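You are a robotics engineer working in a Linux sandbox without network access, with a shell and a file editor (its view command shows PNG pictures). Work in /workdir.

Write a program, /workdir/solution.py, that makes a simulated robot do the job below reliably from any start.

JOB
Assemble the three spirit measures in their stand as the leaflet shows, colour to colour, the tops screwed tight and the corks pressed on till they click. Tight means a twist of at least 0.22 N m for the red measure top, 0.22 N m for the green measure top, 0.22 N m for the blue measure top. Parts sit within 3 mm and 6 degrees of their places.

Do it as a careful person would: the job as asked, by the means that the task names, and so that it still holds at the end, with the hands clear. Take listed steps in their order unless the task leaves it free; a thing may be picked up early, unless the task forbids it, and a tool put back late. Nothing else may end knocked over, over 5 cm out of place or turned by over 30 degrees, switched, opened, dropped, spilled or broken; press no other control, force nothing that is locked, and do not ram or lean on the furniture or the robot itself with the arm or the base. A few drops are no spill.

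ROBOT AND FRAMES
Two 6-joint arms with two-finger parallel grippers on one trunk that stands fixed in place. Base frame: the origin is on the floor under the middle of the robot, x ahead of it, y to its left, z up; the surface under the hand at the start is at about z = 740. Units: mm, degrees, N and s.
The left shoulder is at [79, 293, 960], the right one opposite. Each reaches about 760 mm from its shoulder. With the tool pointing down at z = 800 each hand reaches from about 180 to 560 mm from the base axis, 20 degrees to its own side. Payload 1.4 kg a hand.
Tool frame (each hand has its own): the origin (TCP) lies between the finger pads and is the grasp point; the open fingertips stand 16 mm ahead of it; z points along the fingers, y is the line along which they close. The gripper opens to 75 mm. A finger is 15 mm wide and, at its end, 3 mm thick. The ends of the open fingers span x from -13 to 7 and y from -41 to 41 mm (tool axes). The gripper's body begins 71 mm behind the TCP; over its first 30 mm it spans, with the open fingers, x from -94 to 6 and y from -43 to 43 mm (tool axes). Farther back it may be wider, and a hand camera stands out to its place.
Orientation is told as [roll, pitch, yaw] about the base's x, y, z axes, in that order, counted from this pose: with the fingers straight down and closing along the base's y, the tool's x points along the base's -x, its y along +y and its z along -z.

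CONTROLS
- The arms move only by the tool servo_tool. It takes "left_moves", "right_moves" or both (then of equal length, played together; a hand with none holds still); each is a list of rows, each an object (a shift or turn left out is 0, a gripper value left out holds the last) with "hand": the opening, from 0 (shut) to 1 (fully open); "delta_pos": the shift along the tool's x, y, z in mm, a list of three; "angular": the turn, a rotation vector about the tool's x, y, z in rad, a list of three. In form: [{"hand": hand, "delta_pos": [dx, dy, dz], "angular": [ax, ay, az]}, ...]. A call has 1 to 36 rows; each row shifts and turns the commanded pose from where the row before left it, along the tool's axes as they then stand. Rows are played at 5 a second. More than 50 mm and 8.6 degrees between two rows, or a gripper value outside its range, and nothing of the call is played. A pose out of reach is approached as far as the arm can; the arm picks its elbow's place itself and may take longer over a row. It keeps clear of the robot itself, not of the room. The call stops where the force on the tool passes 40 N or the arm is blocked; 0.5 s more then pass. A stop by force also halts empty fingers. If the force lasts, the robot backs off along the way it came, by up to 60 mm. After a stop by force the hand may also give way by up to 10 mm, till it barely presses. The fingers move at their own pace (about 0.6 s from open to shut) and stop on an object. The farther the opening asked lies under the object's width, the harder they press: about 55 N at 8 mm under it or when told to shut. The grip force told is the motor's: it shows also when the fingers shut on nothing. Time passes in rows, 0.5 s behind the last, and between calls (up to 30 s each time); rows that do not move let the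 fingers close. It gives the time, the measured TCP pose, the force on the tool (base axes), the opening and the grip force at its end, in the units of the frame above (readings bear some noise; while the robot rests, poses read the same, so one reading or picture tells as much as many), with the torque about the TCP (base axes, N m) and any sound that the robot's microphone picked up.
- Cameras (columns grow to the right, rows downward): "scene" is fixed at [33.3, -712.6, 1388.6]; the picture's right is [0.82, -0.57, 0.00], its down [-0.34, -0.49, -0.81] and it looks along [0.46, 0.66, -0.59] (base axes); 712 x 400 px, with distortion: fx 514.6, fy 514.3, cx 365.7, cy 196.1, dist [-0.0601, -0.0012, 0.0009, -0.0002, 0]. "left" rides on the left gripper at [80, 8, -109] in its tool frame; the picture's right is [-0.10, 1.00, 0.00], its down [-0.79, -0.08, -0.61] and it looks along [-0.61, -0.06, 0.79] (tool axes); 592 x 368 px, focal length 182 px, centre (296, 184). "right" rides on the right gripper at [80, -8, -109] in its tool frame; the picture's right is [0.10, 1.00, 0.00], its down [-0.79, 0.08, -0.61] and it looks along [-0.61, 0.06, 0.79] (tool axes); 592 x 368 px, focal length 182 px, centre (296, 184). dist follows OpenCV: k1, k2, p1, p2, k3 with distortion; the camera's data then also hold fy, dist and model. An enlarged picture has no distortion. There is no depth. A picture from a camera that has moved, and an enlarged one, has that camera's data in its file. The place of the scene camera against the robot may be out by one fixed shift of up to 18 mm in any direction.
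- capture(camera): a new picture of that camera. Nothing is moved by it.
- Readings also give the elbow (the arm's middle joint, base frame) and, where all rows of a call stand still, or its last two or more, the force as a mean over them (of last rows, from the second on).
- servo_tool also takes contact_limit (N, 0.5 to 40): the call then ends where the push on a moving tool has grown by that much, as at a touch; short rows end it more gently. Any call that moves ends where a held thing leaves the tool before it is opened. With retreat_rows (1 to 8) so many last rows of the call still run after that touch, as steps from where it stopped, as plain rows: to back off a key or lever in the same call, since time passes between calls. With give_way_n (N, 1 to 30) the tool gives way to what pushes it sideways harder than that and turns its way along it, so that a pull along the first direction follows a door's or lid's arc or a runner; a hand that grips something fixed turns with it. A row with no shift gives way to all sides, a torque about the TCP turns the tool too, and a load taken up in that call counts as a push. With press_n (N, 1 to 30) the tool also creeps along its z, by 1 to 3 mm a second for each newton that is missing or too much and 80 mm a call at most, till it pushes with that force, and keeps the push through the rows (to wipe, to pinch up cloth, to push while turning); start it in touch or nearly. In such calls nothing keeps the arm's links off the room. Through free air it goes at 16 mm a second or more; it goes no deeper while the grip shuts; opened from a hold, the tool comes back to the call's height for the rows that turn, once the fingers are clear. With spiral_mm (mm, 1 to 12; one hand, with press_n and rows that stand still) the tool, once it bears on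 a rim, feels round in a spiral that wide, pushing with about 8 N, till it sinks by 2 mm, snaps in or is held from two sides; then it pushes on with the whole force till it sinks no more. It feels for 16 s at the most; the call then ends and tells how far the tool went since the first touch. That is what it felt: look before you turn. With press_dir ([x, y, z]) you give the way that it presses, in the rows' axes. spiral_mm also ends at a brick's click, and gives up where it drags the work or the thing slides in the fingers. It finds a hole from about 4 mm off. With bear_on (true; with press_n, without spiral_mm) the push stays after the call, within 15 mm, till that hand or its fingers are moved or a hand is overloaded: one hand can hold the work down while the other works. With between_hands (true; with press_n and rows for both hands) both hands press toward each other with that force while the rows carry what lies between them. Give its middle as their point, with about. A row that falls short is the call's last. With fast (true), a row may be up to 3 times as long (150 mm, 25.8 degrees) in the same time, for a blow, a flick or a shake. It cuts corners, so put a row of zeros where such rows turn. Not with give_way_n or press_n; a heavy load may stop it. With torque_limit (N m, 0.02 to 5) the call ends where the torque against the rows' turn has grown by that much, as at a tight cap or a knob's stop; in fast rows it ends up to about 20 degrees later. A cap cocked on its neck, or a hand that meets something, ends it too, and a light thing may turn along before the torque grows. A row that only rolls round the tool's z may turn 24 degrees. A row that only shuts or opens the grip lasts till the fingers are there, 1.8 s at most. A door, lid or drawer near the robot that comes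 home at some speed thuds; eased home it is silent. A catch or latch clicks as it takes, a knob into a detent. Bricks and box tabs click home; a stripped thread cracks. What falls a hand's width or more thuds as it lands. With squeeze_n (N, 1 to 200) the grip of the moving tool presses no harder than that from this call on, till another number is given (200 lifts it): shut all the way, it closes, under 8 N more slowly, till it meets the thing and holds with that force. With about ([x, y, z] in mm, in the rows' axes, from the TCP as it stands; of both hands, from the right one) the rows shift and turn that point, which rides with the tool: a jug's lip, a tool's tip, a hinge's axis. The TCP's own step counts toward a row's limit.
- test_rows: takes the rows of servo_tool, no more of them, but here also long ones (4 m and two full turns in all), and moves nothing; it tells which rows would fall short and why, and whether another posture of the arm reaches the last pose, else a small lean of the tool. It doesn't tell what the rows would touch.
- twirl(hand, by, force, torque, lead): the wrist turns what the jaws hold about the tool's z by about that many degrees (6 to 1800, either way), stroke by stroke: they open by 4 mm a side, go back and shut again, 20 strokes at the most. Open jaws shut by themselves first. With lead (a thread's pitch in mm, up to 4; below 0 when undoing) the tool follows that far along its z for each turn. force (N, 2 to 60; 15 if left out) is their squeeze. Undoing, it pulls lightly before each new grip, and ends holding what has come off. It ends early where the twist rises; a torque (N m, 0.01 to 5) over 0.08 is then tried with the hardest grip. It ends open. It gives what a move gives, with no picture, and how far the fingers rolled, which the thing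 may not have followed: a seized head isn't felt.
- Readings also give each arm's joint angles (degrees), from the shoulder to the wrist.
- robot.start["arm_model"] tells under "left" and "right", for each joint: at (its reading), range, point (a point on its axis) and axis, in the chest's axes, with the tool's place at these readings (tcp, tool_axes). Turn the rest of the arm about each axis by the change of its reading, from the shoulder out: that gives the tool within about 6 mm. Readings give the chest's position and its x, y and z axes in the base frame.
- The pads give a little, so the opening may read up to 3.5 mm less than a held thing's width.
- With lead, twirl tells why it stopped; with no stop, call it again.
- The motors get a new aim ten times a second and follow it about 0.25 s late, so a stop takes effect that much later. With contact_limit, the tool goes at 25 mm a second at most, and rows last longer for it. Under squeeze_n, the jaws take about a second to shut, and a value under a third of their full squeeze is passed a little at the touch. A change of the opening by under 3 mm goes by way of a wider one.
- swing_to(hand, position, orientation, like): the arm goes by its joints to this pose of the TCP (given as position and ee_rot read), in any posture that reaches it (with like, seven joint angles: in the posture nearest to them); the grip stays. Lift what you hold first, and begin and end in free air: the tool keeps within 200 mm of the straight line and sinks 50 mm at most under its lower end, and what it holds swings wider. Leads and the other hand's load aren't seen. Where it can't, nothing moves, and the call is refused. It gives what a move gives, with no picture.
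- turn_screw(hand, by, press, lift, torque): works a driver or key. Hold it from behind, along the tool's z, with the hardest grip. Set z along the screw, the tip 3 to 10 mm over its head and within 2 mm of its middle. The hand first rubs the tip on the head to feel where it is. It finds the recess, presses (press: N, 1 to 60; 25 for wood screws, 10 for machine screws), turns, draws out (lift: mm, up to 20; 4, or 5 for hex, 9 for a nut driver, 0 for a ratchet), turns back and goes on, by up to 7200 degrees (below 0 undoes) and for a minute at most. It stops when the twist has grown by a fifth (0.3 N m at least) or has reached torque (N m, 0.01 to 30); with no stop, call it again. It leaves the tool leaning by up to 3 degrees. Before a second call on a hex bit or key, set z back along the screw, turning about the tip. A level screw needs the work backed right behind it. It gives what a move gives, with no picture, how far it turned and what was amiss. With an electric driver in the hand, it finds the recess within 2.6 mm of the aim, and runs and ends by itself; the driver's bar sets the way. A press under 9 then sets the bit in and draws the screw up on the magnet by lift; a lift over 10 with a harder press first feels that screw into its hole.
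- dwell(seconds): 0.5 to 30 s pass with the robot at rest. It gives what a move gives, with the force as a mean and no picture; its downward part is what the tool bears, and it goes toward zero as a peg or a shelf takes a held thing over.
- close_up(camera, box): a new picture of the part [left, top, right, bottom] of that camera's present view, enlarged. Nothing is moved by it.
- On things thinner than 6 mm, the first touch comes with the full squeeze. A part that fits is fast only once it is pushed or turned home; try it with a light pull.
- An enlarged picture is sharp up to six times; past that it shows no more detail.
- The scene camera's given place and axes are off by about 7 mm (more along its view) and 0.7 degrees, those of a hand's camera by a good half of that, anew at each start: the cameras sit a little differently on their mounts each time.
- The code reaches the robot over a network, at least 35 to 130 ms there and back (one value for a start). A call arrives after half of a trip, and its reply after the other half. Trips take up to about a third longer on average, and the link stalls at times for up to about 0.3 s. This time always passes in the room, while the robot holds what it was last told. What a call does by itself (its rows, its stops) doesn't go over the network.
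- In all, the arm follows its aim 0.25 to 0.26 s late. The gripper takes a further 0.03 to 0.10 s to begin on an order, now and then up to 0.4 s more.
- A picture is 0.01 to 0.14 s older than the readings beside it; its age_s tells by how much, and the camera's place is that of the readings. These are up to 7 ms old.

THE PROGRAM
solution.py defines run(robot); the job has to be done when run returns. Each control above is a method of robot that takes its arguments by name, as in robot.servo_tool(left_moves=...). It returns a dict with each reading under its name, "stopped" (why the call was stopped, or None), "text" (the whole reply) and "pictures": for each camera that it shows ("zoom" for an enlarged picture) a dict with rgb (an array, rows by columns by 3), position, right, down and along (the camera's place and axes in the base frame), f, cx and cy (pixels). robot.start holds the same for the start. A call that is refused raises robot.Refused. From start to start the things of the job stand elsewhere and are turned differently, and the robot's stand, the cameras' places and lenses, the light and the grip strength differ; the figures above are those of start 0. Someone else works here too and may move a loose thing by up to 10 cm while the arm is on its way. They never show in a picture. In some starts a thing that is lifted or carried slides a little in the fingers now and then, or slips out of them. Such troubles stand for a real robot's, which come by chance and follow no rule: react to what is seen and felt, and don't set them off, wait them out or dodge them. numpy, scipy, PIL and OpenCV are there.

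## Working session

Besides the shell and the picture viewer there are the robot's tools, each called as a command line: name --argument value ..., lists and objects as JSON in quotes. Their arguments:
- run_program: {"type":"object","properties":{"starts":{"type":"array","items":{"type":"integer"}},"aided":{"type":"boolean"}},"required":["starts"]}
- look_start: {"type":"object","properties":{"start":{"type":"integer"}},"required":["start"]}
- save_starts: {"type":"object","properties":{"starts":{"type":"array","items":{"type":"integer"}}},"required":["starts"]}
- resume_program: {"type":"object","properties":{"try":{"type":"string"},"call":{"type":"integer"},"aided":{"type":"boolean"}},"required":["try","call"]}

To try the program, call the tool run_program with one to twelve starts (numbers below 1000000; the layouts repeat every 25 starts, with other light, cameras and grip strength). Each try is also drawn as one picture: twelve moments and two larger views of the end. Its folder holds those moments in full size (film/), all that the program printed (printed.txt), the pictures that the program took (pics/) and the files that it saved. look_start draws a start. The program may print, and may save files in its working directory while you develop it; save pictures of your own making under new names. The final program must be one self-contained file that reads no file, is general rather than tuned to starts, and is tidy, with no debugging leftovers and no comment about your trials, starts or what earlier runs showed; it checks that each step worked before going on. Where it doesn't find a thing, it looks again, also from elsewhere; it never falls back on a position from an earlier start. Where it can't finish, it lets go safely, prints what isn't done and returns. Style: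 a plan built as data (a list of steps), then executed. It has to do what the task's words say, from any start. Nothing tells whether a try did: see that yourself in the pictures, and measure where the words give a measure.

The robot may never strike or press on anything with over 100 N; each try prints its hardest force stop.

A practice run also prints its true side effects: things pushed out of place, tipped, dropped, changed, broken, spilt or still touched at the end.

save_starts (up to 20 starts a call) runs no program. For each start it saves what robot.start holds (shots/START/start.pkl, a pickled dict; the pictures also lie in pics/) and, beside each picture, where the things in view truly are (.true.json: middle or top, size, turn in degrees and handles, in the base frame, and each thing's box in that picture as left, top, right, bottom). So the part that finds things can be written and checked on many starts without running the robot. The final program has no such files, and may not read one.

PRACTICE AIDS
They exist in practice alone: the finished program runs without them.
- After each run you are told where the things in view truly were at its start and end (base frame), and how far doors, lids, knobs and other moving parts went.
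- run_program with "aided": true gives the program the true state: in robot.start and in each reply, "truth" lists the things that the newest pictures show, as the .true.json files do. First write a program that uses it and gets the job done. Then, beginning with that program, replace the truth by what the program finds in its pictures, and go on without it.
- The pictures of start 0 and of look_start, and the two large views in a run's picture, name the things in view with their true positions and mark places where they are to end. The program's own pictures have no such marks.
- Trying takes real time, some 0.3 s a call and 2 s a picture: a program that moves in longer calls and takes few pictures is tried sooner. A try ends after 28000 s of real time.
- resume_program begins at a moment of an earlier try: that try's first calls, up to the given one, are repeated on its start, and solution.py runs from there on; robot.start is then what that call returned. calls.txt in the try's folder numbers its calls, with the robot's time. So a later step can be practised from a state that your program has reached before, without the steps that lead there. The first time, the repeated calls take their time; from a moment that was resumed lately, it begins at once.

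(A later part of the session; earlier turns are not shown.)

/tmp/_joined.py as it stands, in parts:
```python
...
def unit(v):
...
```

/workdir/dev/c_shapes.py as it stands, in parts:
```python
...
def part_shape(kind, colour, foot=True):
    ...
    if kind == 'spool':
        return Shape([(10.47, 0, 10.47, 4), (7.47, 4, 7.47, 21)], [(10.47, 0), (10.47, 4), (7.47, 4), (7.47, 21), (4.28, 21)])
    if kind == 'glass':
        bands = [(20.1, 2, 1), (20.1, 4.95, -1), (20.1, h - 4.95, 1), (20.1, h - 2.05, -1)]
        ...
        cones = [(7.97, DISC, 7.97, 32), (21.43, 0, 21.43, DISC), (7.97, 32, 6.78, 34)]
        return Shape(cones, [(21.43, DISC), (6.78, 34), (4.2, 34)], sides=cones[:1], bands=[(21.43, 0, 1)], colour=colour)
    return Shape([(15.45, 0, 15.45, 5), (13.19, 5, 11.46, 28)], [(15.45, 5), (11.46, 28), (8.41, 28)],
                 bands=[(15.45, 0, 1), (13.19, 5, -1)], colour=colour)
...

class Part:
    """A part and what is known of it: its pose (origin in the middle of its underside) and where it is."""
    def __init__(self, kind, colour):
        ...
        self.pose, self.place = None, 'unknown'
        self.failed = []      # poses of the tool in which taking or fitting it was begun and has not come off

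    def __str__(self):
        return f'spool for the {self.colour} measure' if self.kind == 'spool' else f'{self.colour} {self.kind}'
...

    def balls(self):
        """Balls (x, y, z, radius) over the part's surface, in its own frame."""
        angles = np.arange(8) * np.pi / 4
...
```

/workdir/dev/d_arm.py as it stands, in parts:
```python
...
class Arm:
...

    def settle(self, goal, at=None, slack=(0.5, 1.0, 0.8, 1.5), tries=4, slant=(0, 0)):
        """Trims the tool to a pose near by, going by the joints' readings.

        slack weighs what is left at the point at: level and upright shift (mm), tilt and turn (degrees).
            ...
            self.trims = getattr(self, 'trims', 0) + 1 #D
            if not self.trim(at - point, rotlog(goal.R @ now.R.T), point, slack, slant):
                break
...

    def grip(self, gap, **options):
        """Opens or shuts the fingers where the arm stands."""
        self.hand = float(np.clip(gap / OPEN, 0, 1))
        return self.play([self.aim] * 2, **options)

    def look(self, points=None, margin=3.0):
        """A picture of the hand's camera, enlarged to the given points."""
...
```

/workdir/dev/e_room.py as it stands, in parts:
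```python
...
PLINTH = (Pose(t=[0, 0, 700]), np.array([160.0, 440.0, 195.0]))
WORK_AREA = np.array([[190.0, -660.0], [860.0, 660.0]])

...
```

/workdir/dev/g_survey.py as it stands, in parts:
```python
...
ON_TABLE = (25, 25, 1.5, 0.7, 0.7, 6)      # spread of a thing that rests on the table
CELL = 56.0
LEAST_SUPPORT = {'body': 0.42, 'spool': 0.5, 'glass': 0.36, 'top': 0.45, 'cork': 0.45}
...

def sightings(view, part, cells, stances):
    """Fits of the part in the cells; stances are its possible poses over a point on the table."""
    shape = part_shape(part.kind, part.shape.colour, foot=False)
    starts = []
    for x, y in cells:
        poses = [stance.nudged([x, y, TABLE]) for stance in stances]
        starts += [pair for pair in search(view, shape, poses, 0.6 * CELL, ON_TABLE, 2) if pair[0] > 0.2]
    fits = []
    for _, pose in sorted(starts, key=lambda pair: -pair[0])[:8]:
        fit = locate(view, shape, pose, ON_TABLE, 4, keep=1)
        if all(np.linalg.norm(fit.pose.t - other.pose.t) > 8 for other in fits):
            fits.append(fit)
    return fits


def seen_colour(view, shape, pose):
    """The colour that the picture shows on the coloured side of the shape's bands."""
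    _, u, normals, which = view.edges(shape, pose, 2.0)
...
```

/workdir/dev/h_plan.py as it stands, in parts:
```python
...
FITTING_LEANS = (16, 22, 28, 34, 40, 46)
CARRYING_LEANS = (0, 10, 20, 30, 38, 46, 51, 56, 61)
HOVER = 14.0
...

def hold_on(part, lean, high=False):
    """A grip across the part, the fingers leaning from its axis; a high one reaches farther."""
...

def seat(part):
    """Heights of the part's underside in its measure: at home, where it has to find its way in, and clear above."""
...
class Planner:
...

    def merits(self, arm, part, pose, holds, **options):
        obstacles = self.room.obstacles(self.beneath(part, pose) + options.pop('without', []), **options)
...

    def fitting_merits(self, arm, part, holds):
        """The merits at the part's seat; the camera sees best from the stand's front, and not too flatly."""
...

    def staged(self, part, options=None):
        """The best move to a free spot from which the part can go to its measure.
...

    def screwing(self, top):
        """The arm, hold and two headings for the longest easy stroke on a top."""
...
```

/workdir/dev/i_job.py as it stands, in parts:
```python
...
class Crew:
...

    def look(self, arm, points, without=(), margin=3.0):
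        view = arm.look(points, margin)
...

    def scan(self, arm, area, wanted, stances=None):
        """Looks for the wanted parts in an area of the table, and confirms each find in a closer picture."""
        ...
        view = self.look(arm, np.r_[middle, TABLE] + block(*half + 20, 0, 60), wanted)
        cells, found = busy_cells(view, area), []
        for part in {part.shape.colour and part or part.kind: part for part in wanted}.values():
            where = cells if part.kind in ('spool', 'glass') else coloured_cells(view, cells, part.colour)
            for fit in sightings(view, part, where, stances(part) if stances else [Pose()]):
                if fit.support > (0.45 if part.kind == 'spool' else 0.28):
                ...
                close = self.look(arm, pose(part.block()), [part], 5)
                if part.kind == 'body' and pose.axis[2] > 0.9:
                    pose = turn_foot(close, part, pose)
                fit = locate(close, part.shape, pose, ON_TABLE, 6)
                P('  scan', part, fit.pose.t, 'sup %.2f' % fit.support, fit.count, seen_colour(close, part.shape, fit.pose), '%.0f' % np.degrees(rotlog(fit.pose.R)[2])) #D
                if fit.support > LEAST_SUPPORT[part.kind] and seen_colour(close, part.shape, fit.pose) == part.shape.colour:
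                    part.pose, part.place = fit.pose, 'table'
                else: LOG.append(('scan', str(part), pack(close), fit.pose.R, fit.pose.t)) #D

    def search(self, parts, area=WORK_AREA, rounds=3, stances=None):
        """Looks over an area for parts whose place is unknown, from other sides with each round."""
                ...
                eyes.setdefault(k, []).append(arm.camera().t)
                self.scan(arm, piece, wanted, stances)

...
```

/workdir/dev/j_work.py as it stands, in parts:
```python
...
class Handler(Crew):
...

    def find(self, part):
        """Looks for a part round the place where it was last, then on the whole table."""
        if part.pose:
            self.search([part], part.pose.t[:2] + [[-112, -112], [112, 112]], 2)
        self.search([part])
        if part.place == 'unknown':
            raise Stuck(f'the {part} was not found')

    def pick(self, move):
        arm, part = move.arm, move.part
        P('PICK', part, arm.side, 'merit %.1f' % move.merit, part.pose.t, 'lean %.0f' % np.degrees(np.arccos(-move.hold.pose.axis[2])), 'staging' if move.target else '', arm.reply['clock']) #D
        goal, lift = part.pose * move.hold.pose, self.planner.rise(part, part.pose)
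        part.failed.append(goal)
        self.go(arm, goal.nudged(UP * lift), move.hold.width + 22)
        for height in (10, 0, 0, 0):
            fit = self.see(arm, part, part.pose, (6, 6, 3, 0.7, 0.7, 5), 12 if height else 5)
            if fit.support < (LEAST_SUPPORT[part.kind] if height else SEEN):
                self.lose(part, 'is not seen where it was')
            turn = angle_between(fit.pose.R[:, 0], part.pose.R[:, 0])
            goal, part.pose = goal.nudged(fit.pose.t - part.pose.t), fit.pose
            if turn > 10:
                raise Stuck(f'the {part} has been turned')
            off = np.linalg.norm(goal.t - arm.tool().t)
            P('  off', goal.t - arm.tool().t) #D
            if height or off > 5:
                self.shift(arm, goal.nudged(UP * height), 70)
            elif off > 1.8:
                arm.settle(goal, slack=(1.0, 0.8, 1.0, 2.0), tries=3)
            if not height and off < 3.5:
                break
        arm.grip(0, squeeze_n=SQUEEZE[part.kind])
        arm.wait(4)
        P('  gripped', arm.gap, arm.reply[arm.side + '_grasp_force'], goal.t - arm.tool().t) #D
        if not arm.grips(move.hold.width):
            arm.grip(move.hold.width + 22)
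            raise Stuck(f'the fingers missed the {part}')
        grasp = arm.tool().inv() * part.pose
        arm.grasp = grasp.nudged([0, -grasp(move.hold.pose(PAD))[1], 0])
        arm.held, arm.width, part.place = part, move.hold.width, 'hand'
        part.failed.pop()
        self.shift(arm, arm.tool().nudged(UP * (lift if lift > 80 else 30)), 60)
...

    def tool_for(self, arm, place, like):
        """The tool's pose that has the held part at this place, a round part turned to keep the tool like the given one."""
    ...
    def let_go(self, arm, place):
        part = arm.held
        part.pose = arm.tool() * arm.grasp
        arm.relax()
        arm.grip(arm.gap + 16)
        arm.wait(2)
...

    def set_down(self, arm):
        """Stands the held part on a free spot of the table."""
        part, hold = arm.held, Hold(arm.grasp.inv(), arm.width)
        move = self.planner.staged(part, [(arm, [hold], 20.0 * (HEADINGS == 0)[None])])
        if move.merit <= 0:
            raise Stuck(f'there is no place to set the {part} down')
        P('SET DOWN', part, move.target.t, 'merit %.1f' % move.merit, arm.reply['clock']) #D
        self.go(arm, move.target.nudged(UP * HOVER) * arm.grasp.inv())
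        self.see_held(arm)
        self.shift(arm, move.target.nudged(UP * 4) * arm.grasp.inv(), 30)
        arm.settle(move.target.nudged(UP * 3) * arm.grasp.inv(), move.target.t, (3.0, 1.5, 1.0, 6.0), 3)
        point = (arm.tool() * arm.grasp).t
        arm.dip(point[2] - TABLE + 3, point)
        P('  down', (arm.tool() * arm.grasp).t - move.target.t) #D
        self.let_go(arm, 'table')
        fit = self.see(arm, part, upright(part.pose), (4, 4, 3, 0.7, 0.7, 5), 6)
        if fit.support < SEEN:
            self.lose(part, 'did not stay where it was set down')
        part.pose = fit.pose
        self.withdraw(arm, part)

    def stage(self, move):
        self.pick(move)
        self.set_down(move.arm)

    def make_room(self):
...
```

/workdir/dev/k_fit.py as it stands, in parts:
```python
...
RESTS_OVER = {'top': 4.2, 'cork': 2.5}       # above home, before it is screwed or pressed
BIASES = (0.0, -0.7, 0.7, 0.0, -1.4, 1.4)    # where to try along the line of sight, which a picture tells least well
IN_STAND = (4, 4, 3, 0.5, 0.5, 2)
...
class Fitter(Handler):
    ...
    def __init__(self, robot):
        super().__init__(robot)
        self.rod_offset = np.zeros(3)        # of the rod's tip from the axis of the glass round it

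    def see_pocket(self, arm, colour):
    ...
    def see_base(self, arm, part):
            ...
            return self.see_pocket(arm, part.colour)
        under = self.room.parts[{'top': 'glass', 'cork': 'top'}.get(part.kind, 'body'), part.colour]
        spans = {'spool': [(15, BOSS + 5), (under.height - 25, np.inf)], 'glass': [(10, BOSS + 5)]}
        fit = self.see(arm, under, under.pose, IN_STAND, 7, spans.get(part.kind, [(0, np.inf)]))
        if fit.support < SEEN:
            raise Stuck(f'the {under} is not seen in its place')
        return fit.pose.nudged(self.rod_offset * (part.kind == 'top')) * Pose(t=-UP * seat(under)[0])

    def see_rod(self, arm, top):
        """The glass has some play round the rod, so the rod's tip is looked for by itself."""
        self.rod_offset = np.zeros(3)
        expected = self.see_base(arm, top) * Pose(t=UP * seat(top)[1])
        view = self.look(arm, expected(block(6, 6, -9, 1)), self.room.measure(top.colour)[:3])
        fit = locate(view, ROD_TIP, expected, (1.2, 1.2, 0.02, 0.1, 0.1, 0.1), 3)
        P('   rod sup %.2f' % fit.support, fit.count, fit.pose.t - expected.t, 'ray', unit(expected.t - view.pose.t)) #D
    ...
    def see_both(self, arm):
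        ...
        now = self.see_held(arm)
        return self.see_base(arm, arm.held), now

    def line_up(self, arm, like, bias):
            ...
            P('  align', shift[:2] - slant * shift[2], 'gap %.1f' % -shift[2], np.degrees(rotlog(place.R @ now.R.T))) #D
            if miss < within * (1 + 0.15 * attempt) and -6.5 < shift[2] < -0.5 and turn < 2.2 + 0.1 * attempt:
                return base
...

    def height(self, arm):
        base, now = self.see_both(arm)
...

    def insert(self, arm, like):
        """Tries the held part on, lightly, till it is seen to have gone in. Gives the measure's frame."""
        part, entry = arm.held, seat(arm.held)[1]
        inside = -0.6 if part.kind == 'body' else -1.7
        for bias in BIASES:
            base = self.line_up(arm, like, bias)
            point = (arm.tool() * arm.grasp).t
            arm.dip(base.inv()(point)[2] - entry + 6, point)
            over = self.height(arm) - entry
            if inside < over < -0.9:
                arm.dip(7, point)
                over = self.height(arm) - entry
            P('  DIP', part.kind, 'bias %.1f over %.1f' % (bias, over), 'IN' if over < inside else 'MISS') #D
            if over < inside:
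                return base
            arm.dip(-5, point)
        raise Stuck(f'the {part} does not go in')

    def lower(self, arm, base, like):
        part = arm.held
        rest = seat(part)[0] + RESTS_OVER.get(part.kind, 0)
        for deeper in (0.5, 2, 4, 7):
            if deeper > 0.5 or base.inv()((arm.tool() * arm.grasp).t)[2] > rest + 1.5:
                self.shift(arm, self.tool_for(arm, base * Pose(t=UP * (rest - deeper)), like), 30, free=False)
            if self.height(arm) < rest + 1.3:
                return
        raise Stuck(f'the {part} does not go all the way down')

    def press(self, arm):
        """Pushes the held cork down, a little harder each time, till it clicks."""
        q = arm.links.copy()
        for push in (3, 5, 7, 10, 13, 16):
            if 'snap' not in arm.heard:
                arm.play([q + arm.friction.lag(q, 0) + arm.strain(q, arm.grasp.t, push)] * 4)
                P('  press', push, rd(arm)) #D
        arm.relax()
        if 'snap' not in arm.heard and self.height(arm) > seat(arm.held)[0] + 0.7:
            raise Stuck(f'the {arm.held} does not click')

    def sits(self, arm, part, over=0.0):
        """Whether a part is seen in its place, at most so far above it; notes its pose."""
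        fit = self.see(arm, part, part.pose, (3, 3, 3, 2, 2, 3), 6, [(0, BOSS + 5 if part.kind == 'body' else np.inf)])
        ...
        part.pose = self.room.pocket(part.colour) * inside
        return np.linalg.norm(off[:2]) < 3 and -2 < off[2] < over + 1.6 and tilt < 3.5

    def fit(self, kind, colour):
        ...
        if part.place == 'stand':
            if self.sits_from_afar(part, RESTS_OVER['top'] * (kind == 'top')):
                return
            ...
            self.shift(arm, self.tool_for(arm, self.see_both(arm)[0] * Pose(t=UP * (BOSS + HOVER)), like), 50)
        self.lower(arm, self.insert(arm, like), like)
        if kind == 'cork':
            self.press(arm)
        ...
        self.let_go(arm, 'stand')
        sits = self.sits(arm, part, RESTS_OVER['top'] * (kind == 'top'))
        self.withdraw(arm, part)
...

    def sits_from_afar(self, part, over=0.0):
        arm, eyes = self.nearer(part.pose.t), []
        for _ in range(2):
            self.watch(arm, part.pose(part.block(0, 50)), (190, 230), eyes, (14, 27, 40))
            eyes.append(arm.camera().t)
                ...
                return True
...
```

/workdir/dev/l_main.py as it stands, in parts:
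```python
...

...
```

View /workdir/pics/m.png

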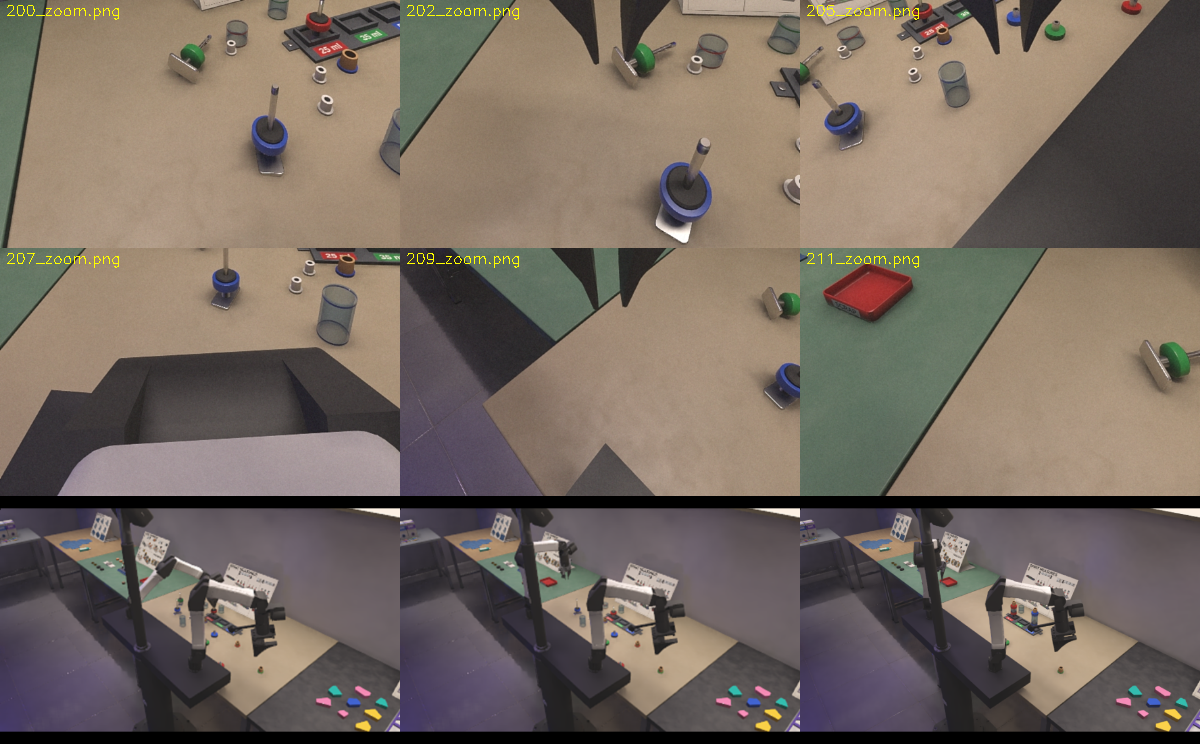

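```bash
cd /workdir; rm -rf old/v3; cp -r dev old/v3; python3 - <<'E'
def sub(f,a,b,n=1):
    s=open('dev/'+f).read(); assert s.count(a)>=1,(f,a); open('dev/'+f,'w').write(s.replace(a,b,n))
def cut(f,a,b,new):
    s=open('dev/'+f).read(); i=s.index(a); j=s.index(b,i) if b else len(s); open('dev/'+f,'w').write(s[:i]+new+s[j:])
# ---- parts
sub('c_shapes.py',"[(10.47, 0), (10.47, 4), (7.47, 4), (7.47, 21), (4.28, 21)])","\n                     [(4.28, 0), (10.47, 0), (10.47, 4), (7.47, 4), (7.47, 21), (4.28, 21)])")
sub('c_shapes.py',"(7.47, 4, 7.47, 21)], \n","(7.47, 4, 7.47, 21)],\n")
sub('c_shapes.py',"[(21.43, DISC), (6.78, 34), (4.2, 34)], sides=cones[:1], bands=[(21.43, 0, 1)], colour=colour)","[(4.2, 0), (21.43, DISC), (6.78, 34), (4.2, 34)], sides=cones[:1],\n                     bands=[(21.43, 0, 1)], colour=colour)")
sub('c_shapes.py',"[(15.45, 5), (11.46, 28), (8.41, 28)],","[(8.41, 0), (15.45, 5), (11.46, 28), (8.41, 28)],")
sub('c_shapes.py',"class Part:",'''FALLEN = {'body': ((76, 90), (90, 90), (101, 0)), 'spool': ((100, 0), (180, 0)), 'glass': ((90, 0),),
          'top': ((127, 0), (90, 0)), 'cork': ((100, 0), (180, 0))}      # ways to lie: tilt, and turn about the own axis


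class Part:''')
sub('c_shapes.py',"        self.failed = []      # poses of the tool in which taking or fitting it was begun and has not come off\n",
"        self.failed = []      # poses of the tool in which taking or fitting it was begun and has not come off\n        self.staged = False\n")
sub('c_shapes.py','''    def balls(self):
        """Balls (x, y, z, radius) over the part's surface''','''    def lowest(self, pose):
        """The height of the part's lowest point."""
        rims = np.array(self.shape.cones).reshape(-1, 2)
        heights = rims @ [-np.hypot(*pose.axis[:2]), pose.axis[2]]
        foot = block(26.7, 13.7, 0, 4.8) @ pose.R[2] if self.kind == 'body' else []
        return pose.t[2] + min(np.r_[heights, foot])

    def resting(self, R):
        """The pose in which the part, turned like this, rests on the level z = 0 with its middle over the origin."""
        pose = Pose(R, -R[:, 2] * min(self.height / 2, 40))
        return pose.nudged(-UP * self.lowest(pose))

    def stances(self):
        """All the poses in which the part may have come to rest after a fall."""
        return [Pose()] + [self.resting(rot(2, heading) @ rot(1, np.radians(tilt)) @ rot(2, np.radians(turn)))
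                           for tilt, turn in FALLEN[self.kind]
                           for heading in np.radians(np.arange(0, 360, 360 if tilt == 180 else 12))]

    def balls(self):
        """Balls (x, y, z, radius) over the part's surface''')
# ---- arm
sub('d_arm.py','''    def settle(self, goal, at=None, slack=(0.5, 1.0, 0.8, 1.5), tries=4, slant=(0, 0)):
        """Trims the tool to a pose near by, going by the joints' readings.
''','''    def settle(self, goal, at=None, slack=(0.5, 1.0, 0.8, 1.5), tries=4, slant=(0, 0), floor=0.0):
        """Trims the tool to a pose near by, going by the joints' readings; stops if the point at sinks below floor.
''')
sub('d_arm.py',"            if not self.trim(at - point,","            if point[2] < floor or not self.trim(at - point,")
cut('d_arm.py',"    def grip(self, gap","    def look(",'''    def grip(self, gap, **options):
        """Opens or shuts the fingers where the arm stands; without strain, so that no joint breaks loose meanwhile."""
        before, self.hand = self.hand, float(np.clip(gap / OPEN, 0, 1))
        return self.play([self.q + self.friction.lag(self.q, 0)] * 4, [before] * 2 + [self.hand] * 2, **options)

''')
sub('e_room.py',"[[190.0, -660.0]","[[170.0, -660.0]")
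# ---- survey
sub('g_survey.py',"CELL = 56.0","FALLEN_ANYHOW = (25, 25, 5, 7, 7, 9)\nCELL = 56.0")
cut('g_survey.py',"def sightings(","def seen_colour",'''def sightings(view, part, cells, stances):
    """Fits of the part in the cells; stances are its possible poses over a point on the table."""
    shape = part_shape(part.kind, part.shape.colour, foot=False)
    starts = []
    for x, y in cells:
        poses = [stance.nudged([x, y, TABLE]) for stance in stances]
        starts += [pair for pair in search(view, shape, poses, 0.6 * CELL, ON_TABLE, 2 + len(poses) // 8) if pair[0] > 0.2]
    fits = [locate(view, shape, pose, ON_TABLE, 4, keep=1)
            for _, pose in sorted(starts, key=lambda pair: -pair[0])[:8 + len(stances) // 3]]
    distinct = []
    for fit in sorted(fits, key=lambda fit: -fit.support * fit.count ** 0.4):
        if all(np.linalg.norm(fit.pose.t - other.pose.t) > 8 for other in distinct):
            distinct.append(fit)
    return distinct[:8]


''')
sub('i_job.py','''    def scan(self, arm, area, wanted, stances=None):''','''    def scan(self, arm, area, wanted, fallen):''')
sub('i_job.py',"stances(part) if stances else [Pose()]","part.stances() if fallen else [Pose()]")
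sub('i_job.py','''                if part.kind == 'body' and pose.axis[2] > 0.9:
                    pose = turn_foot(close, part, pose)
                fit = locate(close, part.shape, pose, ON_TABLE, 6)
''','''                if part.kind == 'body' and pose.axis[2] > 0.9:
                    pose = turn_foot(close, part, pose)
                fit = locate(close, part.shape, pose, FALLEN_ANYHOW if fallen else ON_TABLE, 6)
''')
sub('i_job.py',"if fit.support > LEAST_SUPPORT[part.kind] and seen_colour(close, part.shape, fit.pose) == part.shape.colour:\n                    part.pose, part.place = fit.pose, 'table'",
 "if fit.support > LEAST_SUPPORT[part.kind] and seen_colour(close, part.shape, fit.pose) == part.shape.colour:\n                    part.pose, part.place, part.staged = fit.pose, 'table', False")
sub('i_job.py',"'%.0f' % np.degrees(rotlog(fit.pose.R)[2])) #D","fit.pose.axis) #D\n                if fallen: LOG.append(('see', part.kind, part.colour, 'scan', pack(close), fit.pose.R, fit.pose.t, pose.R, pose.t, arm.gap, arm.tool().R, arm.tool().t, arm.side, arm.bent(), fit.support, arm.reply['clock'])) #D")
sub('i_job.py',"        cells, found = busy_cells(view, area), []\n","        cells, found = busy_cells(view, area), []\n        if fallen: LOG.append(('area', [(p.kind, p.colour) for p in wanted], pack(view), area, arm.gap, arm.tool().R, arm.tool().t, arm.reply['clock'])) #D\n")
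sub('i_job.py',"rounds=3, stances=None):","rounds=3, fallen=False):")
sub('i_job.py',"self.scan(arm, piece, wanted, stances)","self.scan(arm, piece, wanted, fallen)")
# ---- planner
cut('h_plan.py',"CARRYING_LEANS","HOVER",'''CARRYING = ([(lean, 'low') for lean in (-30, -20, -10, 0, 10, 20, 30, 38, 46)] + [(lean, 'high') for lean in (46, 51, 56, 61)]
            + [(lean, 'tip') for lean in (52, 57, 62, 67)])
RIGHTING = [(lean, style) for lean in (40, 48, 56, 64, 72, 80, 88, 96) for style in ('low', 'high')]
SLANTING = [(lean, 'tip', s * roll) for lean, roll in ((63, 22), (66, 32), (69, 42)) for s in (1, -1)]
ANY_WAY = [(s * lean, 'girth') for lean in range(40, 181, 14) for s in (1, -1)]
SAFE_TILT = {'body': 12, 'spool': 28, 'glass': 16, 'top': 40, 'cork': 28}      # from which a part falls back upright
''')
cut('h_plan.py',"def hold_on(","def seat(",'''def hold_on(part, lean, style='low', roll=0.0):
    """A grip across the part, the fingers leaning from its axis.

    The higher styles reach farther; 'tip' uses the very fingertips, and 'girth' the part's widest place.
    """
    h, R = part.height, tool_rot(0, lean, roll)
    level, width = {'body': ((BOSS + 9, 7.7), (h - 24, 7.7), (h - 16, 7.7), (33, 41.8)),
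                    'spool': ((7, 15), (10, 15), (12.5, 15), (3, 21)),
                    'glass': ((h - 22, 40), (h - 16, 40), (h - 12, 40), (h / 2, 40)),
                    'top': ((3, 43), (DISC + 3, 16), (DISC + 7, 16), (7, 43)),
                    'cork': ((8.5, 25.5), (14, 24.6), (18.5, 24), (3, 31))}[part.kind][STYLES.index(style)]
    pad = PAD + [0, 0, 4.5 * (style == 'tip')]
    lowest_corner = 0 if style == 'girth' else (16 - pad[2]) * R[2, 2] - 7 * abs(R[2, 0])
    return Hold(Pose(R, UP * (level - lowest_corner) - R @ pad), width)


def standing(part, hold):
    """How a part held like this is set on the table: upright, or tilted just enough for the hand to stay clear."""
    balls = hand_points('left', hold.width + 16)
    balls = balls[balls[:, 3] > 0]
    back = np.cross(UP, hold.pose.axis)
    for tilt in range(0, SAFE_TILT[part.kind] + 1, 4):
        stance = part.resting(rotvec(np.radians(tilt) * back / max(np.linalg.norm(back), 1e-6)))
        if ((stance * hold.pose)(balls[:, :3])[:, 2] - balls[:, 3]).min() > 8:
            return stance
    return None


''')
sub('h_plan.py',"CARRYING = (","STYLES = ('low', 'high', 'tip', 'girth')\nCARRYING = (")
cut('h_plan.py',"    def merits(self","    def fitting_merits",'''    def merits(self, arm, part, pose, holds, without=(), finished=False):
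        """The merits of holds on a part; one that is seen at about the table's height is taken to rest on it."""
        above = part.lowest(pose) - TABLE
        pose = pose.nudged(-UP * above * (above < 4))
        obstacles = self.room.obstacles([*self.beneath(part, pose), *without], finished)
        merits = grip_merits(arm, pose, holds, self.rise(part, pose), obstacles)
        for tried in part.failed:
            if np.linalg.norm((tried.t - pose(holds[0].pose.t))[:2]) < 40:
                R = np.array([pose.R @ rot(2, np.radians(HEADINGS)) @ hold.pose.R for hold in holds])
                apart = np.degrees(np.arccos(np.clip(((R * tried.R).sum((2, 3)) - 1) / 2, -1, 1)))
                merits *= np.clip(0.4 + apart / 50, 0.4, 1)
        return merits

    def taking(self, part, pose, ways, **options):
        """For each arm: the arm, those of these holds with which the part can be stood down again, and their merits."""
        holds = [hold for hold in (hold_on(part, *way) for way in ways) if standing(part, hold)]
        return [(arm, holds, self.merits(arm, part, pose, holds, **options)) for arm in self.arms.values()]

''')
cut('h_plan.py',"    def staged(self","    def screwing(",'''    def staged(self, part, options):
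        """The best move to a free spot from which the part can go to its measure; options: (arm, holds, merits)."""
        holds, best = [hold_on(part, lean) for lean in FITTING_LEANS], Move(-1)
        fitting = {arm: self.fitting_merits(arm, part, holds) for arm in self.arms.values()}
        fitter = max(fitting, key=lambda arm: np.sort(fitting[arm], None)[-12:].sum())
        for arm, carrying, taking in options:
            rows = np.flatnonzero(taking.max(1) > max(best.merit, 0))
            carrying, taking = [carrying[row] for row in rows], taking[rows]
            stances = [standing(part, hold) for hold in carrying]
            for spot in self.free_spots(part, [arm, fitter]) if carrying and all(stances) else ():
                put_holds = [Hold(stance * hold.pose, hold.width) for stance, hold in zip(stances, carrying)]
                putting = self.merits(arm, part, Pose(t=spot), put_holds)
                retaking = self.merits(fitter, part, Pose(t=spot), holds)
                for turn in range(len(HEADINGS)):
                    first, row, column, _ = best_pair(taking, putting, [turn])
                    if first > best.merit:
                        second = best_pair(np.roll(retaking, -turn, 1), fitting[fitter], self.fitting_turns(part))[0]
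                        score = min(first, second) * (0.9 + 0.1 * max(first, second) / 16)
                        if score > best.merit:
                            heading = turned(HEADINGS[column])
                            target = Pose(t=spot) * turned(HEADINGS[turn]) * heading * stances[row] * heading.inv()
                            best = Move(score, part, arm, Hold(heading * carrying[row].pose, carrying[row].width), target)
        return best

    def laid_down(self, arm):
        """The best move that lays the held part on its side so that it can be stood up with the next grip."""
        part, best = arm.held, Move(-1)
        tilt, turn = np.radians(FALLEN[part.kind][0])
        for spot, heading in itertools.product(self.free_spots(part, [arm], 3), range(0, 360, 30)):
            options = [part.resting(tool_rot(heading, lean) @ arm.grasp.R).nudged(spot) for lean in range(-30, 51, 10)]
            for pose in sorted(options, key=lambda pose: abs(np.arccos(pose.axis[2]) - tilt))[:4]:
                put = self.merits(arm, part, pose, [Hold(arm.grasp.inv(), arm.width)])[0, 0]
                if put > max(best.merit, 0) and abs(np.arccos(pose.axis[2]) - tilt) < 0.75:
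                    R = rot(2, np.arctan2(pose.axis[1], pose.axis[0])) @ rot(1, tilt) @ rot(2, turn)
                    again = max(merits.max() for _, _, merits in self.taking(part, part.resting(R).nudged(spot), RIGHTING))
                    best = max(best, Move(min(put, again), part, arm, None, pose), key=lambda move: move.merit)
                    break
        return best

    def putting_down(self, arm):
        """The pose in which the held part is best left on the table."""
        part, hold = arm.held, Hold(arm.grasp.inv(), arm.width)
        move = self.staged(part, [(arm, [hold], 20.0 * (HEADINGS == 0)[None])])
        move = move if move.merit > 0 else self.laid_down(arm)
        if move.merit <= 0:
            raise Stuck(f'there is no place to set the {part} down')
        return move.target

    def taking_merit(self, part, **options):
        ways = CARRYING if part.pose.axis[2] > 0.9 else RIGHTING
        return max(merits.max() for _, _, merits in self.taking(part, part.pose, ways, **options))

    def to_free_spot(self, part):
        """The best way to a free spot: with a plain grip, else with a slanting one; a fallen part is stood up or turned."""
        if part.pose.axis[2] > 0.9:
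            best = self.staged(part, self.taking(part, part.pose, CARRYING))
            return best if best.merit > 0 else self.staged(part, self.taking(part, part.pose, SLANTING))
        best, holds = self.staged(part, self.taking(part, part.pose, RIGHTING)), [hold_on(part, *way) for way in ANY_WAY]
        for arm in self.arms.values() if best.merit < 2.5 else ():
            merits = 0.4 * self.merits(arm, part, part.pose, holds)
            row, column = np.unravel_index(np.argmax(merits), merits.shape)
            if merits[row, column] > best.merit * (1 + 9 * part.staged):
                hold = Hold(turned(HEADINGS[column]) * holds[row].pose, holds[row].width)
                best = Move(merits[row, column], part, arm, hold, part.pose)
        return best

    def next_move(self, part, staged=False):
        """What to take next for this part's sake: the part itself, or a neighbour that is in the way."""
        best = Move(-1) if staged or part.pose.axis[2] < 0.9 else self.direct(part)
        if best.merit < (0.5 if part.staged else GOOD_MERIT):
            move = self.to_free_spot(part)
            best = move if move.merit > best.merit + 2 * (best.merit > 0.5) else best
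        others = [other for other in self.room.placed([part]) if other.place == 'table'] if best.merit < 1 else []
        for other in sorted(others, key=lambda other: np.linalg.norm(other.pose.t - part.pose.t))[:5]:
            if self.taking_merit(part, without=[other]) > max(best.merit, 0) + 1.5:
                move = self.to_free_spot(other)
                if move.merit > 0:
                    return move
        if best.merit <= 0:
            raise Stuck(f'the {part} cannot be reached')
        return best

''')
# ---- handling
cut('j_work.py',"    def find(self","    def tool_for(",'''    def find(self, part):
        """Looks for a part, standing or fallen, round the place where it was last; then on the whole table."""
        for reach in (112, 225) if part.pose else ():
            self.search([part], part.pose.t[:2] + [[-reach], [reach]], 2 if reach < 200 else 1, True)
        self.search([part], WORK_AREA, 2, True)
        if part.place == 'unknown':
            raise Stuck(f'the {part} was not found')

    def pick(self, move):
        arm, part = move.arm, move.part
        P('PICK', part, arm.side, 'merit %.1f' % move.merit, part.pose.t, 'lean %.0f' % np.degrees(np.arccos(-move.hold.pose.axis[2])), 'staging' if move.target else '', arm.reply['clock']) #D
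        goal, lift = part.pose * move.hold.pose, self.planner.rise(part, part.pose)
        tilts = 0.7 if part.pose.axis[2] > 0.999 else 4
        part.failed.append(goal)
        self.go(arm, goal.nudged(UP * lift), move.hold.width + 22)
        for height in (10, 0, 0, 0):
            fit = self.see(arm, part, part.pose, (6, 6, 3, tilts, tilts, 5), 12 if height else 5)
            if fit.support < (LEAST_SUPPORT[part.kind] if height else SEEN):
                self.lose(part, 'is not seen where it was')
            turn = np.degrees(np.linalg.norm(rotlog(fit.pose.R @ part.pose.R.T)))
            pad = move.hold.pose(PAD)
            goal, part.pose = goal.nudged(fit.pose(pad) - part.pose(pad)), fit.pose
            if turn > 10:
                raise Stuck(f'the {part} has been turned')
            off = np.linalg.norm(goal.t - arm.tool().t)
            P('  off', goal.t - arm.tool().t) #D
            if height or off > 5:
                self.shift(arm, goal.nudged(UP * height), 70)
            elif off > 1.8:
                arm.settle(goal, slack=(1.0, 0.8, 1.0, 2.0), tries=3)
            if not height and max(off - 1.5, np.linalg.norm(goal.t - arm.tool().t)) < 2.2:
                break
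        arm.grip(0, squeeze_n=SQUEEZE[part.kind])
        arm.wait(4)
        P('  gripped', arm.gap, arm.reply[arm.side + '_grasp_force'], goal.t - arm.tool().t) #D
        if not arm.grips(move.hold.width):
            arm.grip(move.hold.width + 22)
            raise Stuck(f'the fingers missed the {part}')
        grasp = arm.tool().inv() * part.pose
        middle = grasp(UP * move.hold.pose(PAD)[2])
        square = np.cross([0, 1, 0], grasp.axis) * np.arcsin(grasp.axis[1]) / np.hypot(grasp.axis[0], grasp.axis[2])
        arm.grasp = grasp.nudged([0, -middle[1], 0], square, middle)
        arm.held, arm.width, part.place = part, move.hold.width, 'hand'
        part.failed.pop()
        self.shift(arm, arm.tool().nudged(UP * (lift if lift > 80 else 30)), 60)
        self.see_held(arm)

''')
sub('j_work.py','''        part.pose = arm.tool() * arm.grasp
        arm.relax()
''','''        part.pose = arm.tool() * arm.grasp
''')
cut('j_work.py',"    def set_down(self","    def stage(",'''    def set_down(self, arm):
        """Leaves the held part on a free spot of the table."""
        part, target = arm.held, self.planner.putting_down(arm)
        P('SET DOWN', part, target.t, target.axis, arm.reply['clock']) #D
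        goal = target * arm.grasp.inv()
        self.go(arm, goal.nudged(UP * HOVER))
        if angle_between(self.see_held(arm).axis, target.axis) > 7:
            raise Stuck(f'the {part} has swung in the fingers')
        goal = goal.nudged(UP * (TABLE - part.lowest(goal * arm.grasp)))
        self.shift(arm, goal.nudged(UP * 4), 30)
        arm.settle(goal.nudged(UP * 3), target.t, (3.0, 1.5, 1.0, 6.0), 3)
        now = arm.tool() * arm.grasp
        arm.dip(part.lowest(now) - TABLE + 5, now.t)
        P('  down', (arm.tool() * arm.grasp).t - target.t) #D
        self.let_go(arm, 'table')
        if target.axis[2] > 0.7:
            lowest = part.pose(-unit(part.pose.R[2] * [1, 1, 0] + 1e-9) * min(part.radius, 21))
            part.pose = part.pose.nudged(turn=rotlog(upright(part.pose).R @ part.pose.R.T), about=lowest)
        fit = self.see(arm, part, part.pose, (4, 4, 3, 0.7, 0.7, 5) if target.axis[2] > 0.7 else FALLEN_ANYHOW, 8)
        part.pose, part.staged = fit.pose, True
        self.withdraw(arm, part)
        if fit.support < LEAST_SUPPORT[part.kind]:
            self.lose(part, 'is not seen where it was set down')

''')
# ---- fitting
sub('k_fit.py',"BIASES = (","SETTLES = {'body': 4.0, 'spool': 4.0, 'glass': 1.8}      # from so high above home it goes down by itself\nBIASES = (")
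cut('k_fit.py',"        under = self.room.parts[{","    def see_rod(",'''        under = self.room.parts[{'top': 'glass', 'cork': 'top'}.get(part.kind, 'body'), part.colour]
        if part.kind == 'glass':      # the glass hides much of the body, so the stand has to tell how far off it is
            inside = upright(self.room.pocket(part.colour).inv() * under.pose)
            expected = self.see_pocket(arm, part.colour) * Pose(inside.R, inside.t * [0.7, 0.7, 0])
            fit = self.see(arm, under, expected, (1.5, 1.5, 0.02, 0.3, 0.3, 2), 3, [(10, BOSS + 5)])
        else:
            spans = [(15, BOSS + 5), (under.height - 25, np.inf)] if part.kind == 'spool' else [(0, np.inf)]
            fit = self.see(arm, under, under.pose, IN_STAND, 7, spans)
        if fit.support < SEEN:
            raise Stuck(f'the {under} is not seen in its place')
        return fit.pose.nudged(self.rod_offset * (part.kind == 'top')) * Pose(t=-UP * seat(under)[0])

''')
cut('k_fit.py',"            if miss < within","    def height(",'''            gone_in = shift[2] > 1.7 and np.linalg.norm(shift[:2]) < 2.5 and part.kind != 'body'
            if gone_in or (miss < within * (1 + 0.15 * attempt) and -7 < shift[2] < -0.5 and turn < 2.2 + 0.1 * attempt):
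                return base
            hover = 4.0 * np.r_[slant, 1]
            if np.linalg.norm(shift + hover) > 5 or turn > 3:
                self.shift(arm, goal.nudged(hover + UP), 40)
            elif shift[2] > -0.5:
                arm.dip(-4, now.t)
            slack = (0.5 * within, 1.8, 1.0, 1.0 if part.kind == 'body' else 5.0)
            arm.settle(goal.nudged(hover), place.t + hover, slack, 12, slant, place.t[2])
        raise Stuck(f'the {part} could not be lined up')

''')
cut('k_fit.py',"    def insert(","    def press(",'''    def insert(self, arm, like):
        """Tries the held part on, lightly, till it is seen to have gone in and down."""
        part, entry = arm.held, seat(arm.held)[1]
        inside = -0.6 if part.kind == 'body' else -1.7
        untried, tried = list(BIASES), []
        while untried and len(tried) < 8:
            tried.append(untried.pop(0))
            base = self.line_up(arm, like, tried[-1])
            point = (arm.tool() * arm.grasp).t
            arm.dip(max(base.inv()(point)[2] - entry + 6, 1), point)
            over = self.height(arm) - entry
            if inside < over < -0.9:
                arm.dip(7, point)
                over = self.height(arm) - entry
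            P('  DIP', part.kind, 'bias %.1f over %.1f' % (tried[-1], over), 'IN' if over < inside else 'MISS') #D
            if over >= inside:
                arm.dip(-5, point)
            elif self.lower(arm, base, like):
                return
            else:
                P('  NOT DOWN') #D
                self.shift(arm, self.tool_for(arm, base * Pose(t=UP * (entry + 5)), like), 30)
            told = max(over / unit(point - arm.camera().t)[2], -2.5)      # a touch too high tells the bias
            if over > 0.3 and min(abs(told - bias) for bias in tried) > 0.5:
                untried.insert(0, told)
        raise Stuck(f'the {part} does not go in')

    def lower(self, arm, base, like):
        """Takes the held part straight down, pressing a little more each time. Whether it got there."""
        part = arm.held
        rest = seat(part)[0] + RESTS_OVER.get(part.kind, 0)
        for deeper in (0.5, 2, 4, 7):
            if deeper > 0.5 or base.inv()((arm.tool() * arm.grasp).t)[2] > rest + 1.5:
                self.shift(arm, self.tool_for(arm, base * Pose(t=UP * (rest - deeper)), like), 30, free=False)
            over = self.height(arm) - rest
            if over < 1.3:
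                break
        return over < SETTLES.get(part.kind, 1.3)

''')
sub('k_fit.py',"        self.lower(arm, self.insert(arm, like), like)\n","        self.insert(arm, like)\n")
sub('k_fit.py',"            arm.relax()\n            arm.grip(hold.width + 16)","            arm.grip(hold.width + 16)")
sub('k_fit.py','''    def sits(self, arm, part, over=0.0):
        """Whether a part is seen in its place, at most so far above it; notes its pose."""''','''    def sits(self, arm, part, slack=0.0):
        """Whether a part is seen in its place; notes its pose."""''')
sub('k_fit.py',"        return np.linalg.norm(off[:2]) < 3 and -2 < off[2] < over + 1.6 and tilt < 3.5",
 "        highest = 1.6 + slack + RESTS_OVER['top'] * (part.kind == 'top')\n        return np.linalg.norm(off[:2]) < 3 + slack and -2 - slack < off[2] < highest and tilt < 3.5")
sub('k_fit.py',"self.sits_from_afar(part, RESTS_OVER['top'] * (kind == 'top'))","self.sits_from_afar(part)")
sub('k_fit.py',"self.sits(arm, part, RESTS_OVER['top'] * (kind == 'top'))","self.sits(arm, part)")
sub('k_fit.py',"def sits_from_afar(self, part, over=0.0):","def sits_from_afar(self, part, slack=0.5):")
sub('k_fit.py',"        for _ in range(2):\n            self.watch(arm, part.pose(part.block(0, 50))","        for _ in range(3):\n            self.watch(arm, part.pose(part.block(0, 50))")
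sub('k_fit.py',"if self.sits(arm, part, over):","if self.sits(arm, part, slack):")
sub('l_main.py',"self.sits_from_afar(self.room.parts[kind, colour])","self.sits_from_afar(self.room.parts[kind, colour], 1.5)")
sub('l_main.py','''        if not arm.held:
            arm.grip(min(arm.gap + 14, OPEN))
''','''        if arm.held and arm.held.kind == 'top' and self.on_thread(arm):
            self.let_go(arm, 'stand')
        elif not arm.held:
            arm.grip(min(arm.gap + 14, OPEN))
''')
sub('l_main.py','''    def recover(self):
        """After a step has gone wrong: opens an empty hand and lifts the hand clear."""''','''    def on_thread(self, arm):
        """Whether the held top is so far down on its rod that lifting it would lift the measure."""
        x, y, z = self.base.inv()((arm.tool() * arm.grasp).t)
        return np.hypot(x, y) < 3 and z < seat(arm.held)[1] - 1.7

    def recover(self):
        """After a step has gone wrong: opens an empty hand and lifts the hand clear."""''')
sub('k_fit.py',"        return self.see_base(arm, arm.held), now\n","        self.base = self.see_base(arm, arm.held)\n        return self.base, now\n")
sub('k_fit.py',"        self.rod_offset = np.zeros(3)        # of the rod's tip from the axis of the glass round it\n","        self.base = Pose()                   # the frame of the measure worked on, as it was last seen\n        self.rod_offset = np.zeros(3)        # of the rod's tip from the axis of the glass round it\n")
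E
./build.sh; python3 lint.py
sed -i 's/m=pl.staged(p)/m=pl.to_free_spot(p)/' plantest.py; python3 plantest.py 6,12,5 | cut -c1-400 & python3 plantest.py 1,9,11 | cut -c1-400; wait
```

```text
undefined STATE run
undefined STATE run
6 y-36 rbL46:9 gbL40:13 bbR22:15 rsL28:14 gsL40:13 *bsL10:14 bsR22:14 rgL28:15 ggR34:14 bgR34:15 rtR40:13 [l35 82] gtR34:13 [r40 82] <<the blue top cannot be reached>> [r30 82] rcR40:13 gcR34:14 bcR28:15 10s
12 y20 rbL22:15 gbL34:14 bbL46:12 rsL22:14 gsR34:14 bsR28:14 rgL40:14 ggL34:14 bgL46:13 rtR46:10 [l30 82] gtL34:13 [l40 82] btR34:13 [r35 82] rcL28:15 *gcR52:5 gcL34:14 bcR28:14 8s
5 y63 rbL16:15 gbL28:15 bbL34:14 rsL46:8 gsL28:14 bsR40:13 rgL28:15 ggL34:14 bgL40:14 *rtR46:13 rtL16:13 [l22 82] *gtL52:7 gtL28:13 [l30 82] *btR52:4 btR34:13 [r40 82] *rcR46:14 rcL22:15 gcL28:15 bcR34:14 13s
1 y-86 !*gsL46:10 !*bcR38:14 rbL34:14 gbL46:12 bbR22:15 rsR34:14 gsR28:14 bsR34:14 rgL34:12 ggR28:15 *bgL62:11 bgR28:15 rtR34:13 [l45 82] gtR28:13 [r35 82] btR22:13 [r30 82] rcR40:13 gcR28:15 bcR28:15 10s
9 y36 !*bsL38:10 rbL22:15 gbL34:14 bbR34:14 rsL22:14 gsL34:14 bsR34:14 rgL22:15 ggL34:15 bgL46:13 rtR46:5 [l26 82] gtL46:11 [l40 82] *btR52:10 btR34:13 [r40 82] rcL28:15 gcR40:13 bcR34:14 9s
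11 y-86 !*ggR52:14 !*gtR46:13 rbL46:11 gbR46:8 bbR34:14 rsL46:8 gsR34:14 bsR34:14 rgL46:12 ggR40:14 *bgL38:14 bgR34:15 rtL46:11 [l50 52] gtR40:13 [r45 68] btR34:13 [r40 82] rcR46:12 gcR40:13 *bcR52:11 bcR34:14 12s
```

```bash
cd /workdir; cat > p2.py <<'E'
from plantest import *
arms,room=layout(6); pl=Planner(arms,room); p=room.parts['top','blue']; arm=arms['right']
print(room.leaflet.t)
ob=room.obstacles([p]); none=Obstacles([],[])
for way in [(62,'tip',0),(67,'tip',0)]+[(l,'tip',r) for l in (63,66,69,72) for r in (-45,-35,-25,25,35,45)]:
    h=hold_on(p,*way); turns=p.pose.R@rot(2,np.radians(np.arange(0,360,1.5))); R=turns@h.pose.R; t=turns@h.pose.t+p.pose.t
    q,sl=ik('right',t,R); k=np.argmax(sl); b=hand_points('right',38)
    print(way,'slack %.1f up %.1f'%(sl[k],ik('right',t[k]+UP*40,R[k])[1]),'clear %.1f %.1f'%(none.clearance(b,R[k:k+1],t[k:k+1])[0],ob.clearance(b,R[k:k+1],t[k:k+1])[0]),'z %.0f'%t[k,2],'tilt %.0f'%np.degrees(np.arcsin(R[k][2,1])),bool(standing(p,h)),np.degrees(q[k]).round())
E
python3 p2.py
```

```text
[700.   -96.13 743.  ]
(62, 'tip', 0) slack -5.4 up -4.4 clear -7.3 -7.3 z 775 tilt 0 True [-12.  94. -76. -79.   1.   0.]
(67, 'tip', 0) slack 6.0 up 8.5 clear -20.9 -20.9 z 774 tilt 0 True [-12.  87. -59. -96.   1.   0.]
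(63, 'tip', -45) slack 4.8 up 7.1 clear 15.9 15.9 z 773 tilt -39 True [-12.  88. -61. -90. -10. -50.]
(63, 'tip', -35) slack 2.0 up 4.0 clear 7.0 7.0 z 773 tilt -31 True [-12.  90. -66. -87.  -9. -40.]
(63, 'tip', -25) slack -0.3 up 1.4 clear -0.3 -0.3 z 774 tilt -22 True [-12.  95. -76. -81.  -6. -28.]
(63, 'tip', 25) slack -0.3 up 1.4 clear -6.3 -6.3 z 774 tilt 22 True [-12.  95. -76. -81.   6.  28.]
(63, 'tip', 35) slack 2.0 up 4.0 clear -1.2 -1.2 z 773 tilt 31 True [-12.  90. -66. -87.   8.  39.]
(63, 'tip', 45) slack 4.8 up 7.2 clear 5.8 5.8 z 773 tilt 39 True [-12.  88. -61. -90.  10.  50.]
(66, 'tip', -45) slack 10.6 up 13.9 clear 8.4 8.4 z 772 tilt -40 True [-12.  86. -53. -98. -10. -50.]
(66, 'tip', -35) slack 8.2 up 11.1 clear -0.8 -0.8 z 773 tilt -32 True [-12.  86. -56. -96.  -7. -38.]
(66, 'tip', -25) slack 6.2 up 8.8 clear -8.2 -8.2 z 773 tilt -23 True [-12.  87. -58. -95.  -6. -28.]
(66, 'tip', 25) slack 6.2 up 8.8 clear -14.4 -14.4 z 773 tilt 23 True [-12.  87. -58. -95.   6.  28.]
(66, 'tip', 35) slack 8.2 up 11.1 clear -9.1 -9.1 z 773 tilt 32 True [-12.  86. -56. -96.   9.  39.]
(66, 'tip', 45) slack 10.6 up 13.9 clear -1.9 -1.9 z 772 tilt 40 True [-12.  86. -53. -98.  10.  49.]
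(69, 'tip', -45) slack 15.5 up 19.8 clear 0.8 0.8 z 771 tilt -41 True [ -12.   85.  -48. -105.  -11.  -49.]
(69, 'tip', -35) slack 13.5 up 17.4 clear -8.5 -8.5 z 772 tilt -32 True [ -12.   85.  -50. -104.   -8.  -38.]
(69, 'tip', -25) slack 11.8 up 15.3 clear -16.2 -16.2 z 773 tilt -23 True [ -12.   85.  -52. -102.   -6.  -28.]
(69, 'tip', 25) slack 11.8 up 15.3 clear -22.5 -22.5 z 773 tilt 23 True [ -12.   85.  -52. -102.    6.   27.]
(69, 'tip', 35) slack 13.5 up 17.4 clear -17.1 -17.1 z 772 tilt 32 True [ -12.   85.  -50. -104.    9.   38.]
(69, 'tip', 45) slack 15.5 up 19.8 clear -9.7 -9.7 z 771 tilt 41 True [ -12.   85.  -48. -105.   10.   49.]
(72, 'tip', -45) slack 19.4 up 24.7 clear -6.7 -6.7 z 771 tilt -42 True [ -12.   84.  -45. -111.  -11.  -49.]
(72, 'tip', -35) slack 17.9 up 22.7 clear -16.2 -16.2 z 771 tilt -33 True [ -12.   84.  -46. -110.   -8.  -38.]
(72, 'tip', -25) slack 16.5 up 21.0 clear -24.0 -24.0 z 772 tilt -24 True [ -12.   85.  -47. -109.   -7.  -27.]
(72, 'tip', 25) slack 16.5 up 21.0 clear -30.5 -30.5 z 772 tilt 24 True [ -12.   85.  -47. -109.    6.   27.]
(72, 'tip', 35) slack 17.9 up 22.7 clear -25.0 -25.0 z 771 tilt 33 True [ -12.   84.  -46. -110.    9.   38.]
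(72, 'tip', 45) slack 19.4 up 24.7 clear -17.5 -17.5 z 771 tilt 42 True [ -12.   84.  -45. -111.   11.   48.]
```

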